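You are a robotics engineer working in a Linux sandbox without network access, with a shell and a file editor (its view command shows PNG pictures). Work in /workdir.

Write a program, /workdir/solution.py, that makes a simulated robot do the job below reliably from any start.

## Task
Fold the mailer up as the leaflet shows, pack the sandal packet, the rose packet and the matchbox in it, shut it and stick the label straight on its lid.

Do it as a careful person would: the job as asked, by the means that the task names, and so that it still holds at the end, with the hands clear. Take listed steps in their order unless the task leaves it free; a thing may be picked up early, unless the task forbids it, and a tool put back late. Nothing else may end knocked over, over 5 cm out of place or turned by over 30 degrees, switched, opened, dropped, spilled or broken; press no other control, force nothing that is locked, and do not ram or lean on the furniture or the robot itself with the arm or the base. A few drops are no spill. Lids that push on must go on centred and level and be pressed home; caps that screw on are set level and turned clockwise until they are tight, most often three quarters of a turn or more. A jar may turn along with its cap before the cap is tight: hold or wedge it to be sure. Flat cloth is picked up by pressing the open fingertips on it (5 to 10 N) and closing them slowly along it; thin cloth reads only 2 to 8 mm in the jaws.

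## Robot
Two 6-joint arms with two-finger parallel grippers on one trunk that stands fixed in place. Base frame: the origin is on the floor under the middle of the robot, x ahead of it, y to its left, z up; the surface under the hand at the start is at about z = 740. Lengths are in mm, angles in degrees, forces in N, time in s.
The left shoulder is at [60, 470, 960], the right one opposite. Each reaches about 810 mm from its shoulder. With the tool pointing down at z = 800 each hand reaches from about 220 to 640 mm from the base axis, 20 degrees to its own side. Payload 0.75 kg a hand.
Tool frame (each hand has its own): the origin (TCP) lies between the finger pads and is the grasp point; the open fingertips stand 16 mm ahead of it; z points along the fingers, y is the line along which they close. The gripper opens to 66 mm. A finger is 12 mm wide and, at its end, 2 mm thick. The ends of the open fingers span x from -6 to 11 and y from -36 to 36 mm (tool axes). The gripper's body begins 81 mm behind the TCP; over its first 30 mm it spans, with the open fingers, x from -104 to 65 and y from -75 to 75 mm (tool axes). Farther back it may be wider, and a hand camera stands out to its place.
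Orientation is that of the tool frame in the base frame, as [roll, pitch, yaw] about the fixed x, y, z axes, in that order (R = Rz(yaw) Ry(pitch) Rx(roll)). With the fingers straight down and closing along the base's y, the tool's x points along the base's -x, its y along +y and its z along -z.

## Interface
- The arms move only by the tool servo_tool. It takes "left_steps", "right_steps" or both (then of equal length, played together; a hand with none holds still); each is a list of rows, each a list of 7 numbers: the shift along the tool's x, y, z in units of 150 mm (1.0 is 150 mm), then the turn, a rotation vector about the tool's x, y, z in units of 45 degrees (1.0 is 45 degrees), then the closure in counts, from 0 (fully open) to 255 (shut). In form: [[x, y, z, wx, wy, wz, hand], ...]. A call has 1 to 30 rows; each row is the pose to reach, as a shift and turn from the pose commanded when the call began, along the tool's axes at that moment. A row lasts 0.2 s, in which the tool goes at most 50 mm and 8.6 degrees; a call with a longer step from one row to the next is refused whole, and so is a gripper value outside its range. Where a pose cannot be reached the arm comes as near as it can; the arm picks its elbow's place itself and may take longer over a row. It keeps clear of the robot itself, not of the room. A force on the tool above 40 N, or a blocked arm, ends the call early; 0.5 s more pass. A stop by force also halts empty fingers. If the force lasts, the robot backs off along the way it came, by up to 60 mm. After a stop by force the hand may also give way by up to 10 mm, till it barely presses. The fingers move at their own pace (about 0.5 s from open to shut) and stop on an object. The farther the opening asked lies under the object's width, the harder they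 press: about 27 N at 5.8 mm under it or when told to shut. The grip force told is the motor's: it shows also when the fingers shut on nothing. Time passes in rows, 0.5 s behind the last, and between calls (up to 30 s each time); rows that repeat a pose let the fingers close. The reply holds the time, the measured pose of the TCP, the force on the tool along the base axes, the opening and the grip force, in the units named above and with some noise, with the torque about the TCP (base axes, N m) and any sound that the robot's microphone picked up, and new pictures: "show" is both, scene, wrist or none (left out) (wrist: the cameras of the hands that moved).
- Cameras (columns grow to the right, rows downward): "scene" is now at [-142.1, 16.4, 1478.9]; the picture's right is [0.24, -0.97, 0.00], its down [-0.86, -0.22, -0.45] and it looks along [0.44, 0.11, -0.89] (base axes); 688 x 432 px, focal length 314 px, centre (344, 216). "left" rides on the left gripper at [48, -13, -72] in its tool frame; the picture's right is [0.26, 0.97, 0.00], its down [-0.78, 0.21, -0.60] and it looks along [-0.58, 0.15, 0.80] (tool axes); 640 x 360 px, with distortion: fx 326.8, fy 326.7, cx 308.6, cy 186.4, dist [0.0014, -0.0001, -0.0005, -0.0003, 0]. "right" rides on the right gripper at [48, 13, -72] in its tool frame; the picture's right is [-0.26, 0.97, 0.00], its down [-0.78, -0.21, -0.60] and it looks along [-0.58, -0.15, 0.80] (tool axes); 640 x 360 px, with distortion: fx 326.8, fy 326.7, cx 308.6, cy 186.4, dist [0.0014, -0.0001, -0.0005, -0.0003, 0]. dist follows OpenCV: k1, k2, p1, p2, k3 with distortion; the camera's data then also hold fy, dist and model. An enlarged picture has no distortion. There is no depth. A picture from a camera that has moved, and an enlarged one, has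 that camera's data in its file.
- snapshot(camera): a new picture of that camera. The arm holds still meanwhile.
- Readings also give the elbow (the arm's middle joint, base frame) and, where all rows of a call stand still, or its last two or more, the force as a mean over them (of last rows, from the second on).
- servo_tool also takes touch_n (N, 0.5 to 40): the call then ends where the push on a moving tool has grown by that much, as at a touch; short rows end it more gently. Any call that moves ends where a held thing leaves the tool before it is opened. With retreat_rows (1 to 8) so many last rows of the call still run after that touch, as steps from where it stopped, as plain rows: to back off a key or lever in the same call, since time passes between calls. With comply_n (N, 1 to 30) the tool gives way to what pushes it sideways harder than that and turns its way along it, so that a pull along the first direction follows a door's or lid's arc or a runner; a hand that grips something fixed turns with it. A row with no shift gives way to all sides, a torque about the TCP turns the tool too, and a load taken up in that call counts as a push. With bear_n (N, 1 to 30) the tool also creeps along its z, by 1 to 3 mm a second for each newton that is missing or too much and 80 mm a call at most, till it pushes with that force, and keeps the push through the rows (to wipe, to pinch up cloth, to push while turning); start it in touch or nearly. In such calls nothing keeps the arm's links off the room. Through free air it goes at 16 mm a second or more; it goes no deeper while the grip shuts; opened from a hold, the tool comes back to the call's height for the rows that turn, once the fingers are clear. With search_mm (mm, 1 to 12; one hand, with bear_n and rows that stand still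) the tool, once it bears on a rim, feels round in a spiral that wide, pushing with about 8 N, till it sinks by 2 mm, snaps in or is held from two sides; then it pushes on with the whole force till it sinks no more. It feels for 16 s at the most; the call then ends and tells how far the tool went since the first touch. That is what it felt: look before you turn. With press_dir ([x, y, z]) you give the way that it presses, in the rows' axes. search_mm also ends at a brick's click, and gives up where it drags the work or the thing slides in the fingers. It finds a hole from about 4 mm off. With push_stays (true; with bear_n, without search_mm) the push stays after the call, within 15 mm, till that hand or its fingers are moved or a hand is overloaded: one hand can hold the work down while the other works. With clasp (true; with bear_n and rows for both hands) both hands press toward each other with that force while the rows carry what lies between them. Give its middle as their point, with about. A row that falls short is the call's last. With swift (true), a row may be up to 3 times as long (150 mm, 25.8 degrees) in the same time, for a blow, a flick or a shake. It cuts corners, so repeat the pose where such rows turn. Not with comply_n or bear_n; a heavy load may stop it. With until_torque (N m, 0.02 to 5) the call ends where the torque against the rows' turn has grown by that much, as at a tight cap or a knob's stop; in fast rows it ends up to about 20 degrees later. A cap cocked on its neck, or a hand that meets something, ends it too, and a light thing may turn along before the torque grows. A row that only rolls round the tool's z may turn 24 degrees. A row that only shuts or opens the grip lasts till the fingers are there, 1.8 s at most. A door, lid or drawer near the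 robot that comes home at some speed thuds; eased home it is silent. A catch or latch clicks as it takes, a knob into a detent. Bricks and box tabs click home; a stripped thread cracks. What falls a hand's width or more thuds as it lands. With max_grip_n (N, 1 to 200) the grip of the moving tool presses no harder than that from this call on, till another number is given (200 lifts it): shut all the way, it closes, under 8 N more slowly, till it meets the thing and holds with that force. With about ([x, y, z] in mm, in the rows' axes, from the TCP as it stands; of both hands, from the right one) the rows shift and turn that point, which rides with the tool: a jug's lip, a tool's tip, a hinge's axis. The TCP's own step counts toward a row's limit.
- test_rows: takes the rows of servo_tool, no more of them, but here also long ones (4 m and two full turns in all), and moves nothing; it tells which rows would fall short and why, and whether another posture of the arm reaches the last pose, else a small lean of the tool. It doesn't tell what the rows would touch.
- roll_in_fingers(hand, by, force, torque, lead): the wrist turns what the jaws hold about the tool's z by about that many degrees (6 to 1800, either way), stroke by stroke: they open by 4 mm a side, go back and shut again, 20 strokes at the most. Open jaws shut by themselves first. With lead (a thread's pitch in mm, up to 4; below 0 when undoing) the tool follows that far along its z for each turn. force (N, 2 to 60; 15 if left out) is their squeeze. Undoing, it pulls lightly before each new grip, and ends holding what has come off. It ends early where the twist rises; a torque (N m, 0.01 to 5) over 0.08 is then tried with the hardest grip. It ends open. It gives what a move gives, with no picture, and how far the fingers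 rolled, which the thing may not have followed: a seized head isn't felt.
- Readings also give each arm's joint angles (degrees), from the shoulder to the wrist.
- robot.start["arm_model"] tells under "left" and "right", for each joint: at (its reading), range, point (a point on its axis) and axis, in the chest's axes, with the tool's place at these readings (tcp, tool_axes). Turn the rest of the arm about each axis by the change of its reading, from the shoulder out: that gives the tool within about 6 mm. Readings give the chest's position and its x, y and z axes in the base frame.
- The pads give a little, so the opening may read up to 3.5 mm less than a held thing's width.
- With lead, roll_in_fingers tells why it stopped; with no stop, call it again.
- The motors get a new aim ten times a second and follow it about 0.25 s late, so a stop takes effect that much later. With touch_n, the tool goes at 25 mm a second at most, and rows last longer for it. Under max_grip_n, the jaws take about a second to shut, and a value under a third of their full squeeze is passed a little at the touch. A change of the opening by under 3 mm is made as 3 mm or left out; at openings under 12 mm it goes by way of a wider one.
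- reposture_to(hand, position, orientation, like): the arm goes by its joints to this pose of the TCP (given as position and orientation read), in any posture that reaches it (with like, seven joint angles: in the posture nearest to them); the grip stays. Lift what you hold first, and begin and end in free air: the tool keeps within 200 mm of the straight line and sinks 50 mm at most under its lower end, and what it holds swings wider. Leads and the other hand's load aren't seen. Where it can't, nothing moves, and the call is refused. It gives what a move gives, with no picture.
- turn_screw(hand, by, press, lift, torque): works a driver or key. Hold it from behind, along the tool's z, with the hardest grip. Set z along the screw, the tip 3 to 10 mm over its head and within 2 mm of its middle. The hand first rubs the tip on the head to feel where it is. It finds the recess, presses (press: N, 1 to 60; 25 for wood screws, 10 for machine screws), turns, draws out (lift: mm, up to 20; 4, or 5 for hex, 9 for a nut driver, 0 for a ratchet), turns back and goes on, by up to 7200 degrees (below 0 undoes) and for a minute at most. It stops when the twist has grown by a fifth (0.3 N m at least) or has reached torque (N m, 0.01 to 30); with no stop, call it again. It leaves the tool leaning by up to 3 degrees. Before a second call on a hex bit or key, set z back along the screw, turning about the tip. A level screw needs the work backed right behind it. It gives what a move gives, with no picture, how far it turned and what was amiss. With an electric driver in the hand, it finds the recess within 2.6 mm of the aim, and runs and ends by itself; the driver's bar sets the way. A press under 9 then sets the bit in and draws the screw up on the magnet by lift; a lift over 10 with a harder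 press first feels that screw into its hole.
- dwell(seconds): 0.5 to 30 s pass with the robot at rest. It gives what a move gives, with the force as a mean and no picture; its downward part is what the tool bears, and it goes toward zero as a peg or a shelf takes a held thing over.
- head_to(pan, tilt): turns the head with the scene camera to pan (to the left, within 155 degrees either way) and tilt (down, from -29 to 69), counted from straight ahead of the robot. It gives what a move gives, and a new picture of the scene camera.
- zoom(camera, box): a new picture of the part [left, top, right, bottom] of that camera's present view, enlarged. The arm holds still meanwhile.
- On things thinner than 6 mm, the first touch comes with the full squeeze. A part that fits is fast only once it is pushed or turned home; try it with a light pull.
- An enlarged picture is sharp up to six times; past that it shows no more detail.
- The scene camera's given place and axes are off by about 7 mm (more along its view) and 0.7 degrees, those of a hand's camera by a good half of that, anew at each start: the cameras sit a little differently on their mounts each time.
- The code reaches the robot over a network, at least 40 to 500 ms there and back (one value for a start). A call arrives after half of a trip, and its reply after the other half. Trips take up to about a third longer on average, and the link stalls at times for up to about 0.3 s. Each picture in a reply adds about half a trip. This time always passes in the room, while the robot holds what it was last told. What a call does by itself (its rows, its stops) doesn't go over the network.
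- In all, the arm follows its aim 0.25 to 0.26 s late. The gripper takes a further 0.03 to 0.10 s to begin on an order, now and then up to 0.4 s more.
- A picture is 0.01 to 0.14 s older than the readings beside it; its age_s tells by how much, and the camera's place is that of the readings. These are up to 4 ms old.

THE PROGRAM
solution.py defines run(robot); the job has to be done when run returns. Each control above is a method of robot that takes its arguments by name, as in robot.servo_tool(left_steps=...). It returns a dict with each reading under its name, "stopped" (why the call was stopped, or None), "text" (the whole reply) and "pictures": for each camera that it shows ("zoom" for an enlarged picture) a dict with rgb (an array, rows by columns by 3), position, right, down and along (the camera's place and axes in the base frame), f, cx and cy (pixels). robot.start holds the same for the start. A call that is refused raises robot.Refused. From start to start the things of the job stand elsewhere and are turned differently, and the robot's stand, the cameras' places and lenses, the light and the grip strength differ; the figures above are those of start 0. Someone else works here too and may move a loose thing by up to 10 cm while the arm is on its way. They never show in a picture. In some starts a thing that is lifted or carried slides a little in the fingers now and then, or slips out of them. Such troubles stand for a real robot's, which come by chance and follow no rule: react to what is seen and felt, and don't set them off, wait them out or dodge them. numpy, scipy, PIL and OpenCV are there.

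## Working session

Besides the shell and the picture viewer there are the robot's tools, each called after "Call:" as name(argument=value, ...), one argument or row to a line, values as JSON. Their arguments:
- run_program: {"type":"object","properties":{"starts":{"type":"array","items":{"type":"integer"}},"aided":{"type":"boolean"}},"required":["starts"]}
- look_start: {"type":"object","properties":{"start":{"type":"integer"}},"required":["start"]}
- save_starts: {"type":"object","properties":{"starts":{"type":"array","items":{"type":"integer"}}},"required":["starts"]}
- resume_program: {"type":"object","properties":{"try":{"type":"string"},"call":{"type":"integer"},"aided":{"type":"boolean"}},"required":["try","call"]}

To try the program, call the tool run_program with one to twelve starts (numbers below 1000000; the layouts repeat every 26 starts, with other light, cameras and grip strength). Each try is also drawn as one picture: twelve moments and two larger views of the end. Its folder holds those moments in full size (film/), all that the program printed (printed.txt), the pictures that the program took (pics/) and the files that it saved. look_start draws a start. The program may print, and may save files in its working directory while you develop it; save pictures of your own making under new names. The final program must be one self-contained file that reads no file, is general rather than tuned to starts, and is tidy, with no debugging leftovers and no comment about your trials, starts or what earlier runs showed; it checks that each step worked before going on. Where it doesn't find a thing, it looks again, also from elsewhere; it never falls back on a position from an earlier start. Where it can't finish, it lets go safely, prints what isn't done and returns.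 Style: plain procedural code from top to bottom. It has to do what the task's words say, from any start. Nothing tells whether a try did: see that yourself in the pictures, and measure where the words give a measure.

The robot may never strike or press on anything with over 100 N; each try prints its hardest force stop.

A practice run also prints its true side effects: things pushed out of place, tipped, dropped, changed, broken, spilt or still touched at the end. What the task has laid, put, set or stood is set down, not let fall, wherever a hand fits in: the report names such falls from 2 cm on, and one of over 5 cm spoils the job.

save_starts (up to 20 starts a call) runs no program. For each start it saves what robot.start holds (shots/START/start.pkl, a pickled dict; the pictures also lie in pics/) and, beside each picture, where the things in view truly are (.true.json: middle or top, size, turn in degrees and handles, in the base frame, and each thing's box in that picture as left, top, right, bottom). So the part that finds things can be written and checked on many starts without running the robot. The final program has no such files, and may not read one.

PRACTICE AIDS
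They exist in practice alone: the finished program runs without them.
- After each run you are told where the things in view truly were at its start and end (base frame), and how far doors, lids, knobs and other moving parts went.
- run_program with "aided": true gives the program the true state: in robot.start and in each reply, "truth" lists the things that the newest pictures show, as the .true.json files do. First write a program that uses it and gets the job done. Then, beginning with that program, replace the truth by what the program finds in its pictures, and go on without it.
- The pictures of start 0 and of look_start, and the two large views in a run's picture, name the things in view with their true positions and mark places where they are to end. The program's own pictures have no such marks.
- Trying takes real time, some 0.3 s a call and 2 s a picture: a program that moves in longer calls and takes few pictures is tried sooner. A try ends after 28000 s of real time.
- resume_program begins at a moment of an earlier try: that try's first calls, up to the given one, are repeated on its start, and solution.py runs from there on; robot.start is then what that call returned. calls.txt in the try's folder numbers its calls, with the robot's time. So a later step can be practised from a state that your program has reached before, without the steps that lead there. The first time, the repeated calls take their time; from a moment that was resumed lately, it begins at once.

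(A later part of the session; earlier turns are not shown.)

```bash
cd /workdir; cat src/45_room.py src/50_shut.py src/60_label.py src/70_job.py
```

```text
# ---------------------------------------------------------------- setting out the work

# Balls (x, y, z, radius) that the hands sweep on either side of the blank while they fold it.
HAND_ROOM = [(223, -81, 84, 14), (258, -38, 88, 22), (237, -32, 60, 20), (223, -29, 40, 14), (206, -25, 14, 9),
             (223, 40, 83, 14), (150, -80, 30, 18), (150, 82, 30, 18), (150, 30, 30, 18), (163, 184, 63, 22)]


def work_room(pose, things):
    """How far the things keep from the blank at that pose and from the hands that fold it."""
    balls = np.array([(s * x, y, z, r) for s in (1, -1) for x, y, z, r in HAND_ROOM] + [(x, y, 0, 0) for x, y, _ in FLAT])
    return (things.query(place(pose, balls[:, :3]), distance_upper_bound=80)[0] - balls[:, 3]).min()


def choose_work_pose():
    """A pose for the mailer in which both arms reach all of it, clear of the clutter. Set aside, its lid has to point
    back towards the middle."""
    things, best = cKDTree(S["clutter"]), vec(352, -12, -90)
    poses = [vec(x, y, yaw) for x in (349, 352, 358) for y in range(-44, 37, 4) for yaw in (-93, -90, -87)
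             if abs(yaw + 90 + y / 7.5) < 6 - (x - 352) / 5]
    return max(poses, key=lambda pose: min(15, work_room(pose, things)) - np.linalg.norm((pose - best) * (2, 1, 4)) / 20)


def poses_along(route):
    return np.vstack([np.linspace(a, b, 2 + int(np.linalg.norm((b - a) * (1, 1, 4)) / 12)) for a, b in zip(route, route[1:])])


def plan_route():
    """Poses through which the flat blank can slide to its work pose without touching the clutter or the robot."""
    start, goal = S["box"], S["work"]
    things = cKDTree(np.vstack([S["clutter"], [(170, y, TABLE) for y in range(-300, 300, 8)]]))
    turns = sorted((goal[:2] + (x, y) for x in range(-30, 46, 15) for y in range(-75, 46, 15)), key=lambda p: np.linalg.norm(p - goal[:2]))
    routes = [[start, goal]] + [[start, vec(*p, start[2]), vec(*p, goal[2]), goal] for p in turns]

    def spare(route):
        gaps = np.array([things.query(place(pose, RIM_POINTS), distance_upper_bound=30)[0].min() for pose in poses_along(route)])
        steps = np.arange(len(gaps))
        return min(0, (gaps - np.minimum(14, np.minimum(gaps[0] + steps, gaps[-1] + steps[::-1]) - 4)).min())

    return routes[0] if spare(routes[0]) == 0 else max(routes, key=spare)


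def gap(things, name, pose):
    return min(30, things.query(block_points(pose, GOODS[name]), distance_upper_bound=30)[0].min())


def free_of_work(name, pose, margin):
    """Whether a good at that pose is out of the way of the blank's route and of the hands that fold it."""
    return bool(S["locked"]) or (gap(S["swept"], name, pose) > margin
                                 and work_room(S["work"], cKDTree(block_points(pose, GOODS[name]))) > margin)


def free_spots(name):
    """Poses on the table where a good is out of the way and can be picked up again, the roomy ones first."""
    things, corner = obstacles(name), vec(440, -240) if S["locked"] else vec(600, -290)
    poses = [vec(x, y, yaw) for x in range(280, 626, 15) for y in range(-380, -90, 15) for yaw in (0, -30, -60, -90, 30)]
    poses.sort(key=lambda pose: np.linalg.norm(pose[:2] - corner) + abs(pose[2] + 60) / 4)
    for margin, holds in ((20, PACKING_HOLDS), (13, PACKING_HOLDS), (12, PACKING_HOLDS if S["locked"] else ALL_HOLDS[:30])):
        for pose in poses:
            if (gap(things, name, pose) > margin and free_of_work(name, pose, margin)
                    and all(any(can_hold(name, pose + off, hold, things) for hold in holds) for off in ((4, 6, -3), (4, -6, 3)))):
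                yield pose


def pressing_axes(hand, points):
    """Axes for a closed hand that presses at all these points, leaning towards its shoulder as its reach needs; or None."""
    inward = unit((shoulder(hand) - points[0]) * (1, 1, 0))
    for lean in np.r_[np.arange(0.45, 0.95, 0.05), 0.4, 0.3, 0.2]:
        R = tool_axes(-UP - inward * lean, np.cross(inward, UP) if lean > 0.42 else vec(0, 1, 0))
        if all(reachable(hand, *tip_at(p + UP * z, R)) for p in points for z in (0, 60)):
            return R
    return None


def slide(tracks, force):
    """Press with closed fingertips and take them along tracks of points, one track for each hand."""
    axes = {hand: pressing_axes(hand, track) for hand, track in tracks.items()}
    if any(R is None for R in axes.values()):
        raise Failed("a thing lies out of reach")
    stops = {hand: [tip_at(p + UP * corner_drop(axes[hand]), axes[hand]) for p in track] for hand, track in tracks.items()}
    for hand in tracks:
        swing(hand, shifted(stops[hand][0], UP * 55), 0, max_grip_n=200)
    play({hand: rows_through(hand, [shifted(stops[hand][0], UP * 8)], rest=2) for hand in tracks})
    play({hand: rows_through(hand, [stops[hand][0], (*stops[hand][0], -UP * force)], 4, rest=1) for hand in tracks})
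    play({hand: [(joints_for(hand, *b), SHUT, (unit(b[0] - a[0] + 1e-6) * 0.4 - UP) * force) for a, b in zip(path, path[1:])]
          for hand, path in stops.items()})
    play({hand: [(S["aim"][hand], SHUT, S["push"][hand])] * 2 + rows_through(hand, [path[-1], shifted(path[-1], UP * 8)], 4)
          for hand, path in stops.items()})
    play({hand: rows_through(hand, [shifted(path[-1], UP * 55)]) for hand, path in stops.items()})


def draw_out(name):
    """Slide a good that cannot be picked up where it lies to where it can. Tells whether there was a way."""
    pose, things, mailer = S["goods"][name], obstacles(name, mailer=False), cKDTree(mailer_points())
    everything, top = obstacles(name), (0, 0, GOODS[name][2])
    for length, bearing in itertools.product((30, 50, 75, 100, 130), range(-240, -59, 15)):
        poses = np.linspace(pose, pose + vec(cos(bearing), sin(bearing), 0) * length, 3 + length // 8)
        track = [place(p, top) for p in poses]
        if (all(gap(tree, name, p) >= min(8, gap(tree, name, pose) - 2) for tree in (things, mailer) for p in poses)
                and all(any(can_hold(name, p, hold, everything) for hold in ALL_HOLDS[::3]) for p in poses[-2:])
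                and pressing_axes("right", track) is not None):
            note("draw out", name, pose, poses[-1])
            slide({"right": track}, 4)
            S["goods"][name] = poses[-1]
            return True
    return False


def put_aside(name):
    """Move a good to a free spot, or at least to where it can be picked up. Tells whether there was a way."""
    things = obstacles(name)
    holds = list(itertools.islice(holds_for(name, S["goods"][name], ALL_HOLDS), 10))
    moves = ((spot + (0, 0, half), hold) for spot in free_spots(name) for hold in holds for half in (0, 180)
             if can_hold(name, spot + (0, 0, half), hold, things))
    spot, hold = next(moves, (None, None)) if holds else (None, None)
    note("aside", name, S["goods"][name], hold, spot)
    if hold is None and not draw_out(name):
        return False
    if hold is not None and np.linalg.norm((spot - S["goods"][name])[:2]) < 20 and name not in goods_in_the_way() and not S["locked"]:
        return False
    if hold is not None and pick(name, hold):
        swing("right", good_grasp(spot, hold, 32))
        if still_holds(name):
            set_down(name, spot, hold, 0, 10)
    find_goods([name])
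    return True


def goods_in_the_way():
    return [name for name, pose in S["goods"].items() if not free_of_work(name, pose, 8)]


def clear_the_way():
    """Move one good that is in the way; if none of them can be moved yet, one of the others."""
    names = sorted(S["goods"], key=lambda name: (name not in goods_in_the_way(), S["goods"][name][0] < 480, S["goods"][name][1]))
    if not any(put_aside(name) for name in names):
        raise Failed("the goods that lie in the way cannot be moved")


def slide_mailer(goal, middle, force):
    """Slide the mailer to a pose with both hands, which press on either side of a point. In a turn, it trails them a little."""
    start = S["box"]
    poses = np.linspace(start, goal + (0, 0, np.clip(goal[2] - start[2], -3.5, 3.5)),
                        4 + int(np.linalg.norm((goal - start) * (1, 1, 1.5)) / 8))
    across = rz((start[2] + goal[2]) / 2).T @ vec(0, 70, 0)
    slide({hand: [place(pose, middle + across * SIDE[hand]) for pose in poses] for hand in HANDS}, force)
    S["box"] = goal
    look()
    note("slid", start, goal, S["box"] - goal)


def slide_blank(goal):
    half = (S["box"] + goal) / 2
    slide_mailer(goal, np.clip(rz(half[2]).T @ (vec(345, 0, 0) - half * (1, 1, 0)), (-60, -20, CARD), (60, 30, CARD)), 9)


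def off_work_pose():
    return np.linalg.norm((S["box"] - S["work"]) * (1, 1, 3))


def set_out():
    """Clear the goods off the blank and out of its way, and slide it to where both hands can work on it."""
    S["work"] = choose_work_pose()
    for _ in range(5):
        route = plan_route()
        note("route", *route, work_room(S["work"], cKDTree(S["clutter"])))
        S["swept"] = cKDTree(np.vstack([place(pose, FLAT) for pose in poses_along(route)]))
        until(lambda: not goods_in_the_way(), clear_the_way, "the goods could not be cleared away", 8)
        if off_work_pose() < 12:
            return
        for a, b in zip(route, route[1:]):
            parts = 1 + int(abs(b[2] - a[2]) / 40)
            for pose in np.linspace(a, b, parts + 1)[1:]:
                if np.linalg.norm((pose - S["box"]) * (1, 1, 3)) > 8:
                    slide_blank(pose)
        find_goods(GOODS)
    raise Failed("the blank could not be brought to the work pose")


# ---------------------------------------------------------------- the lid

HELD_LID = -7
LID_TOP = 49.0


def on_lid(x, along, lid=HELD_LID):
    """A point in the lid's plane, so far from its hinge, in the mailer's axes."""
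    return folded("lid", {**S["angles"], "lid": lid}, (x, 99 + along, CARD / 2))


def hold_lid(hand):
    """Pinch the upright lid from above and press the tray to the table by it."""
    s = -SIDE[hand]
    R = leaning((0.65 * s, 0, 1), (0, 1, 0), (s, 0, 0))
    pose = tip_at(at(*on_lid(20 * s, 84, S["angles"]["lid"] - 2)), R)
    swing(hand, shifted(pose, -R[:, 2] * 90), 34, max_grip_n=200)
    move(hand, [pose], step=12, rest=2)
    move(hand, [pose], opening=0, rest=3)
    pose = tip_at(at(*on_lid(20 * s, 84)), turn(way(1, 0, 0) * HELD_LID) @ R)
    move(hand, [pose, (*pose, way(*unit(on_lid(0, 0) - on_lid(0, 50))) * 10)], step=4, rest=1)


def withdraw(hand, opening, distance):
    release(hand, opening, -aim_of(hand)[1][:, 2] * distance)


def crease_wing(hand):
    """Sweep a wing of the held lid in with the closed fingertips, far past square."""
    s, name = -SIDE[hand], hand + " wing"
    last = 152 if S["angles"][name] < 60 else 152 + 1.6 * (90 - S["angles"][name])

    def pose(wing, off=0.0, up=0.0):
        spot = folded(name, {**S["angles"], "lid": HELD_LID, name: wing}, (s * 106, 171, -4 - off))
        R = leaning((s * 0.5, -0.4 * np.clip((wing - 60) / 80, 0, 1), 1), (0, 1, 0), (-s, 0, 0))
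        return tip_at(at(*spot) + UP * up, R)

    hold_lid(other(hand))
    swing(hand, shifted(pose(0, 22), way(s * 50, 0, 30)), 0, max_grip_n=200)
    move(hand, [pose(0, 22), pose(0, 5)], step=10)
    move(hand, [(*pose(w), way(-s * sin(w), -cos(w), 0) * 1.4) for w in np.linspace(0, min(last, 166), 11)], step=6, rest=1)
    peek(hand)
    wait(8)
    move(hand, [pose(w) for w in (130, 110, 90)] + [pose(75, 10), pose(75, 60, 30)], step=12)
    before, S["angles"][name] = S["angles"][name], 90
    park(hand)
    withdraw(other(hand), 30, 90)
    park(other(hand))
    S["angles"][name] = before
    look({name: (90, 15), "lid": (S["angles"]["lid"], 4)})


def turn_tuck():
    """Take the tuck flap by its faces and turn it forward about its crease, leaning on the lid meanwhile."""
    def pose(tuck, lid):
        a, b = folded("tuck", {**S["angles"], "lid": lid, "tuck": tuck}, [(30, 212, CARD / 2), (30, 222, CARD / 2)])
        return tip_at(at(*a), leaning(b - a + (2, 0, 0), np.cross(b - a, (1, 0, 0)), (-1, 0, 0)))

    first, lid = S["angles"]["tuck"], S["angles"]["lid"]
    start = pose(first, lid)
    swing("right", shifted(start, -start[1][:, 2] * 50), 36, max_grip_n=200)
    move("right", [start], step=10, rest=2)
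    move("right", [start], opening=0, rest=3)
    move("right", [(*start, -UP * 7)], step=4)
    move("right", [(*pose(tuck, max(HELD_LID, lid - 2 - (tuck - first) / 4)), way(0, -0.1, -1) * 7)
                   for tuck in np.linspace(first, 100, 11)[1:]], step=8, rest=1)
    S["angles"].update(lid=HELD_LID, tuck=100)
    peek("right")


def corner_row(lid, tuck, lean, sideways, reach, push, wider=0.0):
    """A row in which the left fingertips pinch lid and tuck flap from outside, the front one so far from their crease."""
    creases = {**S["angles"], "lid": lid, "tuck": tuck}
    front = folded("tuck", creases, (-15, 198 + reach, 0))
    normal, closing, back = vec(0, cos(lid), sin(lid)), vec(0, cos(lean), sin(lean)), vec(0, -sin(lean), cos(lean))
    opening = (folded("lid", creases, (-15, 150, 0)) - front) @ normal / (closing @ normal)
    R = leaning(back - vec(tan(sideways), 0, 0), closing, (1, 0, 0))
    tips = at(*(front + closing * (opening - wider) / 2 + back * 5 * abs(sin(sideways))))
    return joints_for("left", *tip_at(tips, R)), counts(opening + wider), way(0, *push)


def take_corner():
    """Take the tuck flap over with the left hand: one finger behind the lid, the other rolling the flap down."""
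    def row(tuck, push=0.0):
        return corner_row(HELD_LID, tuck, -15, 37, 33, (0, -push))

    start = forward("left", row(100)[0] + S["offset"]["left"])
    swing("left", shifted(start, way(-40, 0, 65)), 44, max_grip_n=200)
    move("left", [shifted(start, UP * 14), shifted(start, UP * 3)], step=8)
    play({"left": [row(100)] * 2 + [row(103, 1)] * 2})
    peek("left")
    withdraw("right", 14, 55)
    play({"left": [row(tuck, 1.5) for tuck in np.linspace(106, 125, 7)]})
    peek("left")
    S["angles"]["tuck"] = 125
    move("right", [shifted(aim_of("right"), way(130, 0, 70))], step=30)
    park("right")


def lower_lid():
    """Lower the lid with its tuck flap pinched in, till the flap is well inside the front wall. Then let the flap go
    and press the lid home with the other finger."""
    def row(lid):
        lean, sideways, reach = (np.interp(lid, (HELD_LID, 25, 73), ends) for ends in ((-15, 10, 40), (37, 15, -5), (33, 32, 25)))
        return corner_row(lid, 125, lean, sideways, reach, vec(sin(lid), -cos(lid)) * 1.5 - vec(cos(lid), sin(lid)) * 0.6)

    def pose(lid, lean, opening):
        R = leaning((0.1, -tan(lean), 1), (0, cos(lean), sin(lean)), (1, 0, 0))
        return tip_at(at(*folded("lid", {**S["angles"], "lid": lid}, (-15, 198 - 24, 0))), R, way(0, 1, 0), opening)

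    play({"left": [row(lid) for lid in np.linspace(HELD_LID, 73, 30)]})
    peek("left")
    play({"left": [(joints_for("left", *pose(73, lean, o)), counts(o), -UP * 0.6)
                   for lean, o in ((37, 30), (32, 33), (27, 37), (22, 42), (17, 48), (12, 52), (8, 52))]})
    peek("left")
    move("left", [(*pose(lid, lean, 52), -UP * 1.5) for lid, lean in np.linspace((76, 4), (88, -8), 5)], step=5, rest=1)
    peek("left")
    if pose_of("left")[0][2] < aim_of("left")[0][2] + 8:
        move("left", [(*pose(91, -8, 52), -UP * 7)], step=2, rest=2)
        peek("left")
        wait(8)
    let_go("left")


def lid_is_shut():
    """Whether the mailer's top is one even face: a lid that stands ajar shows its crease or a gap right across it."""
    top = place(S["box"], [[(x, y, LID_TOP) for x in range(-70, 71, 2)] for y in range(-43, 44)])
    cam = scene_view(top.reshape(-1, 3), 18)
    light = np.log(sample(warmth(cam["rgb"])[2], project(cam, top)) + 30)
    step = abs(np.median(light[3:] - light[:-3], 1)).max()
    note("  lid step", round(float(step), 3), angles_now())
    return step < 0.1


def shut_lid():
    turn_tuck()
    take_corner()
    lower_lid()
    S["angles"].update(lid=50, tuck=75)
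    park("left")
    S["angles"].update(lid=91, tuck=88)
    look()


# ---------------------------------------------------------------- the label

LABEL_SPOT = (20, 1.5, 0)


def slide_shut_box():
    """Slide the shut mailer away from the robot, to make room for the hand that brings the label."""
    slide_mailer(vec(418, np.clip(S["box"][1], -15, 15), -90), vec(0, 0, LID_TOP), 7)


def label_grasp(pose, hold, height, back=0.0):
    """TCP pose that holds the label's free end by its faces. hold is (half turns, pitch, turn about the upright)."""
    flip, pitch, yaw = hold
    R = rz(pose[2] + yaw) @ tool_axes(vec(0, cos(pitch), -sin(pitch)), UP) @ rz(180 * flip)
    return tip_at(place(pose, (0, -30 - back, height)), R)


def label_spot():
    return vec(*at(*LABEL_SPOT)[:2], S["box"][2])


def choose_label_hold():
    """The flattest and straightest hold with which the left hand gets at the label and can lay it on the lid."""
    def fits(pose, hold, places):
        poses = [label_grasp(pose, hold, *where) for where in places]
        return all(reachable("left", *p) and room_for("left", joints_for("left", *p), 20, nothing) > 3 for p in poses)

    nothing = cKDTree([(0, 0, 0)])
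    holds = itertools.product((1, 0), range(35, 66, 5), range(-30, 31, 5))
    for flip, pitch, yaw in sorted(holds, key=lambda hold: hold[1] + 1.5 * abs(hold[2])):
        if (fits(S["label"], (flip, pitch, yaw), ((FEEDER_TOP, 0), (FEEDER_TOP, 22), (FEEDER_TOP + 40, 30), (160, 10)))
                and fits(label_spot(), (flip, 35, yaw), ((LID_TOP + 6, 0), (LID_TOP + 6, 28), (LID_TOP + 86, -17)))):
            return flip, pitch, yaw
    raise Failed("the label lies out of reach")


def take_label(hold):
    """Pinch the end of the label that juts out of the feeder and peel it off. Tells whether it still lay there."""
    pose = S["label"]
    swing("left", label_grasp(pose, hold, FEEDER_TOP + 40, 30), 30, rest=2, max_grip_n=200, show="wrist")
    seen = find_thing(hand_view("left"), "label", FEEDER_TOP, pose, 0.4)
    note("  hover label", hold, S["share"], None if seen is None else seen - pose)
    if seen is None or np.linalg.norm((seen - pose)[:2]) > 10:
        return False
    move("left", [label_grasp(pose, hold, FEEDER_TOP, 22), label_grasp(pose, hold, FEEDER_TOP)], step=8, rest=2)
    move("left", [label_grasp(pose, hold, FEEDER_TOP)], opening=0, rest=4)
    peek("left")
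    move("left", [label_grasp(pose, hold, height, back) for height, back in ((85, 2), (100, 2), (120, 5), (160, 10))], step=4, rest=2)
    S["carrying"] = "label"
    return True


def lay_label(hold):
    """Set the label's far end on the lid and lower the rest; pin it with the other hand while the fingers slide off it."""
    def pose(slope, lift=0.0):
        return label_grasp(label_spot(), hold, LID_TOP + 70 * sin(slope) + lift, 70 * (cos(slope) - 1))

    swing("left", pose(41, 40))
    move("left", [pose(41, 8)], step=8, rest=2)
    label_shot()
    S["carrying"] = None
    move("left", [pose(slope) for slope in (41, 20, 5)], step=3, rest=2)
    peek("left")
    presser = leaning((0.75, 0.15, 1), (0, 1, 0), (1, 0, 0))
    press("right", LABEL_SPOT[0], 14, presser, 24, 9, LID_TOP)
    R = pose(5)[1]
    ajar = shifted(pose(5), R[:, 1] * np.sign(R[2, 1]) * 4)
    move("left", [ajar], opening=10, rest=3)
    move("left", [shifted(ajar, way(0, -28, 0))], step=3, rest=1)
    move("left", [shifted(ajar, way(0, -28, 60))])
    park("left")
    let_go("right")


def rub_label():
    """Press the label on all over."""
    R = leaning((0.5, 0, 1), (0, 1, 0), (1, 0, 0))
    spots = [tip_at(at(LABEL_SPOT[0] + x, LABEL_SPOT[1] + y, LID_TOP + corner_drop(R)), R) for x in (0, -20, 20) for y in (-16, 16)]
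    swing("right", shifted(spots[0], UP * 40), 32)
    for spot in spots:
        move("right", [shifted(spot, UP * 8), spot, (*spot, -UP * 8), (*spot, -UP * 8), spot, shifted(spot, UP * 8)], step=6)
    let_go("right")


def stick_label():
    park(*HANDS)
    S["label"] = find_on_table("label", S["label"])
    flip, pitch, yaw = choose_label_hold()
    if take_label((flip, pitch, yaw)):
        lay_label((flip, 35, yaw))
        rub_label()
        look()
        cam = scene_view(block_corners(label_spot(), (100, 120, 0), LID_TOP))
        S["stuck"] = find_thing(cam, "label", LID_TOP, label_spot())
        note("stuck", S["share"], None if S["stuck"] is None else rz(-S["box"][2]) @ (S["stuck"] - label_spot()), truth().get("label"))


# ---------------------------------------------------------------- the job

def until(done, step, trouble, tries=3):
    """Repeat a step till what is seen and heard bears it out."""
    for _ in range(tries):
        if not done():
            step()
    if not done():
        raise Failed(trouble)


def angle(name):
    return S["angles"][name]


def survey_table():
    calibrate()
    look()
    S["label"] = find_on_table("label")
    find_goods(GOODS)
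    find_clutter()
    checkpoint("seen")


def start_front_wall():
    set_out()
    checkpoint("set")
    pry_front_wall()


def fold_walls():
    until(lambda: angle("front") > 13, start_front_wall, "the front wall could not be lifted", 8)
    checkpoint("pried")
    until(lambda: angle("front") > 62 and angle("back") > 50, crease_walls, "the front and back walls do not stand")
    checkpoint("walls")
    for hand in HANDS:
        until(lambda: not open_ears(hand), lambda: fold_ears(hand), f"the {hand} ears are not folded in")
        checkpoint("ears")


def stand_side(hand):
    pry_side(hand)
    if side_fold(hand) > 8:
        raise_side(hand)


def raise_sides():
    for hand in HANDS:
        until(lambda: angle(hand + " outer") > 35, lambda: stand_side(hand), f"the {hand} side does not stand", 8)
        checkpoint("side up")


def lock_sides():
    for hand in HANDS[::-1]:
        until(lambda: hand in S["locked"], lambda: lock_side(hand), f"the {hand} side is not locked", 2)
        checkpoint("locked")


def pack_goods():
    until(lambda: np.linalg.norm((S["box"] - TRAY) * (1, 1, 2)) < 14, shift_tray, "the tray could not be drawn into reach")
    for name in GOODS:
        until(lambda: name in S["packed"], lambda: pack(name), f"the {name} is not packed", 6)
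    checkpoint("packed")


def shut_mailer():
    for hand in HANDS:
        until(lambda: angle(hand + " wing") > 84, lambda: crease_wing(hand), f"the lid's {hand} wing is not folded")
    checkpoint("wings")
    shut_lid()
    if not lid_is_shut():
        raise Failed("the lid does not stay shut")
    checkpoint("shut")


def label_mailer():
    until(lambda: S["box"][0] > 403, slide_shut_box, "the shut mailer could not be slid")
    checkpoint("slid")
    until(lambda: S["stuck"] is not None, stick_label, "the label is not on the lid")
    checkpoint("labelled")
```

```bash
cd /workdir; cat dev/harness.py dev/build.py dev/e31.py dev/tr.py dev/rolls.py dev/sum.py; ls runs | tail -20; df -h /workdir | tail -1
```

```text
# ================= dev harness
import pickle, os, copy, time, traceback
np.set_printoptions(precision=1, suppress=True, linewidth=200)
LOG = []
def note(*a):
    with open('notes.txt', 'a') as f:
        print('[%d]' % S.get('calls', 0), *[round(float(x), 2) if isinstance(x, (float, np.floating)) else x for x in a], file=f)
SHORT = {'front wall':'F','back wall':'B','left front ear':'eLF','right front ear':'eRF','left back ear':'eLB','right back ear':'eRB','left outer wall':'oL','right outer wall':'oR','left wall top':'tL','right wall top':'tR','left inner wall':'iL','right inner wall':'iR','lid':'lid','tuck flap':'tuck','left lid wing':'wL','right lid wing':'wR'}
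def truth(r=None):
    r = r or S.get('last') or S['reply']
    return {t['name']: t for t in r.get('truth', [])}
def angles(r=None):
    T = truth(r); m = T.get('mailer')
    return (('%s y%d t%d ' % ([int(x) for x in m['centre']], m['yaw'], m['tilt'])) if m else '') + ' '.join('%s=%d' % (v, round(T['mailer ' + k]['now'])) for k, v in SHORT.items() if 'mailer ' + k in T)
class Spy:
    def __init__(s, robot): s.r = robot; s.start = robot.start; s.Refused = robot.Refused
    def __getattr__(s, name):
        f = getattr(s.r, name)
        def g(**k):
            try: r = f(**k)
            finally: S['calls'] = S.get('calls', 0) + 1
            S['last'] = r
            LOG.append(dict(n=S['calls'], name=name, args=k, stage=S.get('stage'), reply={a: b for a, b in r.items() if a != 'pictures'}, command=copy.deepcopy(S.get('command')), aim=copy.deepcopy(S.get('aim')), **{a: copy.deepcopy(S.get(a)) for a in ('push','grip','heading','box')}))
            if name == 'servo_tool':
                why = r['stopped'] or next((v for a, v in r.items() if 'out of reach' in a), None)
                if why and 'touch' not in why[:90]: note('  !!', why[:200])
                for a in r:
                    if 'sound' in a or 'heard' in a: note('  sound', a, r[a])
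            return r
        return g
def checkpoint(name):
    S['stage'] = name
    note('== checkpoint', name, angles())
    pickle.dump({k: v for k, v in S.items() if k not in ('robot', 'last')}, open('ck_%d.pkl' % S['calls'], 'wb'))
def state(hand, pt=None):
    p, R = pose_of(hand); a, _ = aim_of(hand)
    tip = p + R @ (TIP if pt is None else pt); b = S['box']
    return '%s tip %s lag %s F %s o%.1f' % (hand[0], rz(b[2]).T @ (tip - place(b, (0, 0, 0))), rz(b[2]).T @ (a - p), rz(b[2]).T @ vec(*S['reply'][hand + '_wrist_force']), S['reply'][hand + '_opening'])
def shot(tag='', wide=1.0):
    c = zoom_on(place(S['box'], [(x * wide, y * wide, z) for x in (-150, 150) for y in (-100, 130) for z in (0, 110)]))
    note('shot', tag, angles())
    return c
def run(robot):
    spy = Spy(robot)
    try:
        if RESUME:
            S.update(pickle.load(open(RESUME, 'rb'))); S['robot'] = spy; S['reply'] = robot.start if 'left_position' in robot.start else S['reply']
        else:
            begin(spy); S['calls'] = 0
        experiment()
    except Failed as e:
        note('FAILED', e); print('FAILED', e)
    except Exception:
        note(traceback.format_exc()); print(traceback.format_exc()[-600:])
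    finally:
        pickle.dump(dict(log=LOG, S={k: v for k, v in S.items() if k not in ('robot', 'last')}), open('log.pkl', 'wb'))
import sys,glob,os
# build.py exp.py [run call]
src=''.join(open(f).read() for f in sorted(glob.glob('/workdir/src/*.py')))
res=None
if len(sys.argv)>2:
    res=f'/workdir/runs/{sys.argv[2]}/ck_{sys.argv[3]}.pkl'; assert os.path.exists(res),res
open('/workdir/solution.py','w').write(src+open('/workdir/dev/harness.py').read()+open('/workdir/dev/common.py').read()+f'\nRESUME={res!r}\n'+open(sys.argv[1]).read())
compile(open('/workdir/solution.py').read(),'s','exec')
def experiment():
    S.setdefault('stuck',None)
    stages=[survey_table, fold_walls, raise_sides, lock_sides, pack_goods, shut_mailer, label_mailer]
    try:
        for k in range(S.get('next',0),len(stages)):
            S['next']=k; stages[k](); S['next']=k+1; checkpoint('after '+stages[k].__name__)
        print('DONE')
    finally:
        close('end',zs=(0,180))
# tr.py RUN_START first last [keys] : true angles call by call
import pickle,sys
AB={'front wall':'F','back wall':'B','lid':'lid','tuck flap':'tuck'}
def short(n): n=n[7:]; return AB.get(n,''.join(w[0] for w in n.split()))
def table(run,a,b,keys=None):
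    for e in pickle.load(open(f'/workdir/runs/{run}/log.pkl','rb'))['log']:
        if a<=e['n']<=b:
            T={short(t['name']):round(t['now']) for t in e['reply'].get('truth',[]) if 'now' in t}
            yield e,{k:v for k,v in T.items() if not keys or k in keys}
if __name__=='__main__':
    last=None
    for e,T in table(sys.argv[1],int(sys.argv[2]),int(sys.argv[3]),sys.argv[4].split(',') if len(sys.argv)>4 else None):
        s=' '.join('%s%d'%kv for kv in sorted(T.items()))
        if s!=last and s: print(e['n'],s,end=' | ')
        last=s
    print()
# rolls.py RUN : true angles through each roll
import sys,glob,re,pickle
sys.path.insert(0,'/workdir/dev'); from tr import table
for d in sorted(glob.glob('/workdir/runs/%s_*'%sys.argv[1]),key=lambda d:int(d.split('start')[1])):
    L=open(d+'/notes.txt').read().splitlines(); run=d.split('/')[-1]; seen=set()
    R=[(int(m[1]),m[2]) for l in L for m in [re.match(r'\[(\d+)\]\s+roll_side (\w)',l)] if m]
    for n,h in R:
        if h in seen: continue
        seen.add(h); o=[]; cur={}
        for e,T in table(run,n-30,n+6):
            cur.update(T); now=T
            if e['n']>=n-1:
                s='/'.join(str(T.get(k,'.')) for k in (h+'ow',h+'wt',h+'iw'))
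                if not o or o[-1]!=s: o.append(s)
            if e['n']==n: w='F%s B%s e%s,%s'%(cur.get('F'),cur.get('B'),cur.get(h+'fe'),cur.get(h+'be'))
        st=[l.split()[3][:4] for l in L if 'stood' in l] if h=='r' else ''
        print(run[9:],h,n,w,*st,'|',*o,'CLICK' if any('click' in l and n<int(l[1:l.index(']')])<n+16 for l in L if 'sound' in l) else '')
# sum.py RUN [regex] : compact summary of each start's notes
import sys,glob,re
pat=sys.argv[2] if len(sys.argv)>2 else None
for d in sorted(glob.glob('/workdir/runs/%s_*'%sys.argv[1]),key=lambda d:int(d.split('start')[1])):
    try: L=open(d+'/notes.txt').read().splitlines()
    except Exception: print(d,'no notes'); continue
    name=d.split('_')[-1]
    if pat:
        for l in L:
            if re.search(pat,l): print(name[5:],re.sub(r' +',' ',l)[:170])
        continue
    cks=[l for l in L if 'checkpoint' in l]
    last=re.search(r'(\[\d+\]) == checkpoint ([a-z_ ]+)',cks[-1]).groups() if cks else ''
    stops=[re.sub(r'.*?(\[\d+\]).*?!! (.{0,50}).*',r'\1\2',l) for l in L if '!!' in l and 'left the tool' not in l]
    print(name,*last,'| pries',sum('] pry ' in l for l in L),'clicks',sum('click' in l and 'sound' in l for l in L),'lost',sum(' lost ' in l for l in L),
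          'sounds',[re.sub(r'.*?(\[\d+\]).*heard (.*)',r'\1\2',l) for l in L if 'sound' in l and 'click' not in l],*[l for l in L if 'FAILED' in l or 'Error' in l],*stops[:4])
072_start0
072_start10
072_start12
072_start14
072_start15
072_start2
072_start3
072_start9
073_start1
073_start10
073_start11
073_start12
073_start15
073_start16
073_start2
073_start3
073_start5
073_start6
073_start7
073_start9
/dev/vda        252G  5.0G   77G   7% /
```

```bash
cd /workdir; cat dev/common.py; for r in 070 071 072 073; do echo == $r; python3 dev/rolls.py $r; done
```

```text
LONG={'front':'front wall','back':'back wall','tuck':'tuck flap','lid':'lid',**{h+' '+a:h+' '+b for h in HANDS for a,b in (('front ear','front ear'),('back ear','back ear'),('outer','outer wall'),('top','wall top'),('inner','inner wall'),('wing','lid wing'))}}
def ang(name):
    t=truth().get('mailer '+LONG[name]); return t['now'] if t else np.nan
def close(tag,xs=(-190,190),ys=(-110,150),zs=(0,120)):
    c=zoom_on([at(x,y,z) for x in xs for y in ys for z in zs]); note(tag,angles()); return c
def true_box():
    T=truth(); m=T['mailer']; x0=vec(m['centre'][0],m['centre'][1],m['yaw']); P=[(vec(0,0,0),vec(*m['centre']))]; A=[]
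    for n,loc,ax in (('front wall',(0,-50.9,0),(-1,0,0)),('back wall',(0,50.9,0),(1,0,0)),('left outer wall',(-85.7,0,0),(0,1,0)),('right outer wall',(85.7,0,0),(0,-1,0))):
        t=T.get('mailer '+n)
        if t: P.append((vec(*loc),vec(*t['pivot']))); A.append((vec(*ax),vec(*t['axis'])))
    return least_squares(lambda x:np.concatenate([(place(x,a)-b)[:2] for a,b in P]+[(rz(x[2])@a-b)[:2]*100 for a,b in A]+[[x[2]-x0[2]]]),x0).x
def follow_truth():
    if 'mailer' not in truth(): note('no truth'); return
    S.setdefault('bias',S['box']-true_box()); S['box']=true_box()+S['bias']
    S.setdefault('angles',{}).update({n:ang(n) for n in LONG if ang(n)==ang(n)})
def mf(p): return rz(S['box'][2]).T@(p-at(0,0,0))
def true_good(n):
    t=truth().get(n); 
    if not t: return None
    return vec(t['centre'][0],t['centre'][1],t['yaw'])+vec(*S['bias'][:2],0)
def goods_in_box():
    T=truth(); return {n[:4]:(mf(vec(*T[n]['centre']))+rz(S['box'][2]).T@vec(*S['bias'][:2],0)).round().tolist()+[round(wrap(T[n]['yaw']-S['box'][2],180)),T[n]['tilt']] for n in GOODS if n in T}
def label_shot(r=75):
    p=tip_of('left')+vec(30,0,-20); c=zoom_on([p+vec(x,y,0) for x in (-r,r) for y in (-r,r)]); t=truth().get('label'); note('label',t and (t['centre'],t['yaw'],t['tilt'],t['size'])); return c
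def angles_now(): return angles()
def abbr(n): return ''.join(w[0] for w in n.split()) if ' ' in n else n
def seen_against_truth(doubts):
    T=truth(); o='%s '%S['box']
    if 'mailer' in T:
        S.setdefault('bias',S['box']-true_box()); e=S['box']-true_box()-S['bias']; e[2]=wrap(e[2])
        if abs(e).max()>1: o+='ERR%s '%e
        if T['mailer']['tilt']: o+='TILT%d '%T['mailer']['tilt']
    return o+' '.join('%s=%d%s'%(abbr(n),round(S['angles'][n]),'' if abs(ang(n)-S['angles'][n])<2 else '?' if ang(n)!=ang(n) else '(%d)'%ang(n)) for n in doubts if doubts[n]>2 or abs(ang(n)-S['angles'][n])>3)
def thing_against_truth(n,pose):
    t=truth().get(n)
    if pose is None or not t: return pose
    e=pose-vec(*t['centre'][:2],t['yaw']); e[2]=wrap(e[2],180); return '%s err %s'%(pose,e)
DEBUG=False
def peek(hand):
    note(' ',inspect.stack()[1].function,state(hand))
    if DEBUG: close('   ',zs=(0,180))
import inspect
== 070
1 r 243 F86 B86 e90,86 | 51/1/9 90/31/23 86/85/37 90/81/99 89/82/98 
1 l 279 F88 B87 e90,83 | 16/15/38 90/16/40 86/72/49 90/79/101 90/79/100 90/80/100 
== 071
0 r 272 F87 B83 e90,90 | 50/1/13 91/26/31 88/88/30 90/78/102 90/78/101 90/79/102 CLICK
0 l 300 F87 B87 e90,82 | 13/14/40 90/15/40 90/22/99 91/49/129 90/54/125 90/55/124 90/47/121 
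2 r 259 F86 B82 e90,88 | 51/1/11 91/24/28 86/76/42 89/76/100 90/75/101 90/73/102 89/71/94 
3 r 246 F86 B86 e90,90 | 40/9/20 90/30/25 85/85/34 90/82/98 90/82/97 90/83/97 90/87/93 CLICK
3 l 266 F87 B87 e90,82 | 10/15/40 90/14/40 89/20/104 91/51/127 90/54/125 90/55/125 90/55/124 90/47/121 
4 r 233 F86 B84 e90,88 | 52/1/12 91/24/30 88/86/34 90/77/103 90/77/102 90/78/102 90/82/99 CLICK
4 l 260 F87 B88 e90,86 | 9/14/44 90/13/42 90/19/100 90/47/128 90/48/128 90/48/127 
8 r 259 F87 B86 e90,88 | 51/2/9 90/33/23 87/90/30 90/80/100 90/81/99 90/86/94 CLICK
8 l 286 F88 B87 e90,86 | 13/14/41 90/14/42 88/21/99 90/48/128 90/49/127 90/54/125 90/55/124 
9 r 258 F87 B79 e90,91 | 50/2/10 91/32/23 88/71/47 90/64/113 90/64/116 90/63/116 89/59/109 
10 r 259 F86 B79 e90,90 | 51/1/12 91/28/29 87/70/46 90/64/112 90/64/116 90/63/116 89/58/106 
14 r 231 F87 B85 e90,86 | 50/1/10 90/32/25 86/82/38 89/82/97 90/82/98 90/85/95 CLICK
14 l 258 F87 B86 e81,81 | 26/-1/6 ./-1/6 36/-1/6 38/-1/6 40/-1/6 
15 r 294 F87 B88 e90,89 | 50/1/13 90/30/30 88/94/29 90/84/96 89/84/95 89/85/95 90/86/95 90/87/94 CLICK
15 l 322 F88 B88 e90,84 | 19/12/34 90/17/37 88/33/92 91/50/128 90/54/125 90/55/124 90/46/119 
== 072
3 r 247 F87 B86 e90,90 85.9 | 50/1/9 90/32/24 88/90/29 90/80/99 90/81/98 90/83/97 90/88/92 CLICK
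3 l 268 F87 B88 e90,86 | 42/1/9 90/30/24 86/90/29 90/79/101 90/80/101 90/89/92 CLICK
9 r 258 F87 B85 e90,86 85.4 | 51/1/9 90/32/23 86/86/31 90/78/102 90/78/101 90/79/100 90/81/100 90/88/92 CLICK
9 l 279 F88 B87 e90,86 | 41/1/12 90/26/30 84/81/40 90/79/102 90/79/100 90/80/100 90/80/99 90/82/99 CLICK
12 r 229 F86 B85 e90,87 84.5 | 52/1/9 90/33/23 87/87/28 89/77/97 89/75/100 90/79/100 90/80/100 90/88/92 CLICK
12 l 257 F88 B87 e90,86 | 40/1/9 90/31/25 85/88/28 90/74/104 90/76/105 90/86/95 CLICK
14 r 232 F87 B86 e90,86 86.1 | 49/1/8 90/33/23 87/91/30 90/75/102 89/74/103 90/74/106 90/88/93 CLICK
14 l 253 F87 B87 e90,82 | 37/1/8 90/30/22 86/90/30 90/79/101 90/80/99 89/81/98 90/82/98 90/89/91 CLICK
== 073
1 r 224 F86 B85 e90,88 85.5 | 52/1/16 90/20/38 86/78/43 90/76/104 90/77/102 90/79/102 90/84/97 CLICK
1 l 252 F88 B87 e90,88 | 42/1/16 90/19/37 87/64/57 90/74/106 90/72/104 90/71/109 
2 r 258 F82 B77 e105,88 82.3 83.4 88.4 83.3 83.9 85.8 | 51/1/16 93/15/36 90/23/95 90/47/126 90/49/126 90/50/125 
3 r 249 F86 B86 e90,90 85.9 | 51/1/16 90/21/37 86/80/39 90/74/106 90/77/102 90/80/101 90/87/93 CLICK
3 l 277 F87 B87 e90,84 | 42/1/13 90/25/32 87/86/32 90/79/101 90/80/99 90/82/98 90/88/92 CLICK
5 r 249 F87 B86 e90,87 85.8 85.4 | 53/1/13 90/24/32 87/87/32 89/92/73 90/80/90 89/81/91 89/80/92 
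7 r 262 F87 B85 e90,88 84.6 | 51/1/16 90/19/37 87/77/42 90/80/100 90/81/100 90/81/98 90/82/98 
7 l 292 F88 B87 e90,83 | ./1/16 90/18/37 90/31/92 91/50/128 90/50/127 90/54/125 90/55/124 
9 r 247 F87 B85 e90,86 84.7 87.8 | 52/1/15 90/21/36 84/74/47 90/74/104 90/74/103 89/74/103 90/73/107 90/81/99 
9 l 313 F86 B83 e90,88 | 41/1/10 91/26/28 88/83/39 90/78/102 90/78/101 90/79/100 90/80/100 90/84/96 CLICK
11 r 259 F84 B77 e100,88 78.4 83.2 88.7 83.2 86.5 | 50/1/16 91/18/37 90/57/64 90/54/119 90/54/123 90/51/125 90/52/125 90/51/124 
12 r 242 F86 B84 e90,88 84.2 88.1 | 52/1/15 90/20/37 89/78/39 90/74/107 90/77/102 90/78/102 90/85/96 
12 l 308 F88 B88 e90,86 | 42/1/15 90/22/36 86/73/43 90/80/99 90/81/98 90/83/98 90/89/92 CLICK
15 r 251 F87 B85 e90,88 85.3 | 51/1/16 90/20/37 88/80/40 90/79/101 90/80/99 90/81/99 90/88/92 CLICK
15 l 272 F88 B88 e90,84 | 41/1/14 90/21/32 84/75/48 90/82/98 90/83/98 89/83/96 90/84/96 CLICK
16 r 261 F86 B85 e90,88 83.4 84.4 | 52/1/15 91/24/35 87/81/36 90/80/99 90/81/98 90/82/98 90/88/92 CLICK
16 l 282 F87 B86 e90,76 | 27/1/15 90/16/39 90/27/94 91/47/129 90/47/128 90/48/128 90/55/125 90/55/124 
```

```bash
cd /workdir; python3 dev/sum.py 073; ls runs/073_start1 | head -40; ls runs/073_start1/pics | wc -l
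```

```text
start1 [245] locked  | pries 4 clicks 1 lost 0 sounds [] [294] FAILED the left side is not locked [283]stopped in row 8 (left hand): the force on the too
start2 [217] after raise_sides  | pries 4 clicks 0 lost 0 sounds [] [332] FAILED the right side is not locked
start3 [434] after label_mailer  | pries 4 clicks 2 lost 0 sounds []
start5 [230] after raise_sides  | pries 4 clicks 0 lost 0 sounds [] [301] FAILED the right side is not locked [291]stopped in row 6 (right hand): the force on the to
start6 [173] pried  | pries 2 clicks 0 lost 5 sounds [] [227] FAILED the mailer was lost from sight
start7 [285] locked  | pries 5 clicks 1 lost 0 sounds [] [334] FAILED the left side is not locked [323]stopped in row 8 (left hand): the force on the too
start9 [328] after lock_sides  | pries 4 clicks 1 lost 0 sounds [] [353] FAILED the sandal packet was not found
start10 [219] after raise_sides  | pries 4 clicks 0 lost 0 sounds [] [279] FAILED the back wall could not be stood upright [122]stopped in row 1 (right hand): the force on the to
start11 [218] after raise_sides  | pries 5 clicks 0 lost 0 sounds [] [323] FAILED the right side is not locked
start12 [473] after label_mailer  | pries 4 clicks 2 lost 0 sounds []
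start15 [376] wings  | pries 6 clicks 2 lost 0 sounds [] [401] FAILED the lid does not stay shut
start16 [275] locked  | pries 5 clicks 1 lost 0 sounds [] [325] FAILED the left side is not locked [314]stopped in row 8 (left hand): the force on the too
calls.txt
ck_117.pkl
ck_135.pkl
ck_153.pkl
ck_179.pkl
ck_205.pkl
ck_245.pkl
ck_34.pkl
ck_59.pkl
ck_72.pkl
ck_85.pkl
film
film.png
log.pkl
notes.txt
pics
printed.txt
solution.py
100
```

```bash
cd /workdir; sed -n '/\[245\]/,$p' runs/073_start1/notes.txt | cut -c1-200; python3 dev/tr.py 073_start1 245 294 F,B,low,lwt,liw,lfe,lbe
```

```text
[245] look [0.91] [356.5 -13.1 -85.5] front=87? back=88? ro=89? rt=82? ri=93? lfe=85? lbe=88? lo=43?
[245] == checkpoint locked [353, -14, 741] y-86 t0 iL=16 wR=0
[252]   roll_side l tip [-81.9  -4.8  73. ] lag [0.9 1.8 0.5] F [-11.6  -4.2   1.4] o45.6
[253]   roll_side l tip [-75.8  -3.   36.7] lag [2.  0.  0.6] F [ 1.3 -0.   4.6] o42.9
[254]   roll_side l tip [-85.4  -2.4  13. ] lag [ 1.1 -0.5  0.5] F [12.1  4.4 -4. ] o9.3
[257]   seat_side l tip [-83.6  -4.3   6.9] lag [0.3 1.3 0.1] F [-2.2 -0.7  7.5] o6.0
[265]   click_side l tip [-83.7  -3.2  49.3] lag [0.5 0.3 0.7] F [ 3.6  2.9 12.1] o15.9
[266]   click_side l tip [-84.   -3.3  49.3] lag [0.7 0.3 0.7] F [ 0.4  0.1 21.9] o15.6
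[274] look [0.87] [357.3 -11.7 -85.5] front=88? back=89? lo=52? lt=86? li=93? rfe=89? rbe=89? ro=89?
[281]   roll_side l tip [-73.8  -3.9  54. ] lag [0.2 0.9 1.6] F [-8.6 -3.4  2. ] o47.1
[282]   roll_side l tip [-74.1  -2.9  46.5] lag [ 0.4  0.1 -8.2] F [-6.7 -4.6 21.6] o43.8
[283]   !! stopped in row 8 (left hand): the force on the tool passed its limit at 45 N (the readings are from after the stop); the commanded pose is now the measured one
[284]   roll_side l tip [-75.4   3.4  46.5] lag [0. 0. 0.] F [0.4 1.1 2.2] o28.2
[293] look [0.59, 0.86] [359.2  -9.4 -85.3] front=89? back=90? lo=49? lt=86? li=93? rfe=89? rbe=89? ro=89?
[294] end [356, -10, 741] y-86 t0 wL=0 wR=0
[294] FAILED the left side is not locked
245 liw16 | 246 B87 F88 | 247 B87 F88 lfe85 | 250 B87 F88 liw16 lwt1 | 251 F88 liw16 low42 lwt1 | 252 lfe90 liw37 low90 lwt19 | 253 lbe89 lfe89 liw57 low87 lwt64 | 254 lbe89 lfe89 liw106 low90 lwt74 | 255 lbe89 lfe89 liw104 low90 lwt72 | 256 lbe90 lfe90 liw109 low90 lwt71 | 259 lbe89 lfe89 liw101 low89 lwt64 | 260 lfe86 liw64 low54 lwt40 | 261 F88 liw64 lwt40 | 262 lfe86 liw64 low54 lwt40 | 263 lbe88 lfe86 liw64 low54 lwt40 | 264 lbe88 lfe86 liw73 low52 lwt44 | 265 lbe88 lfe86 liw76 low52 lwt44 | 266 lbe87 lfe86 liw76 low52 lwt43 | 267 lbe86 lfe86 liw67 low52 lwt42 | 268 B88 F88 liw64 | 271 liw64 lwt40 | 272 B88 F88 | 275 B88 F88 | 277 B88 F88 lfe86 | 279 F88 liw64 lwt40 | 280 lfe86 liw64 low52 lwt40 | 281 lbe86 lfe86 liw64 low52 lwt40 | 282 lbe88 lfe88 liw52 low48 lwt67 | 283 lbe105 lfe103 liw17 low47 lwt99 | 284 lbe106 lfe106 liw21 low49 lwt95 | 285 lbe97 lfe97 liw19 low47 lwt97 | 286 lbe89 lfe88 liw26 low46 lwt91 | 287 F89 liw20 lwt62 | 288 F89 liw19 lwt62 | 290 lfe86 liw19 lwt62 | 291 B89 F89 | 
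```

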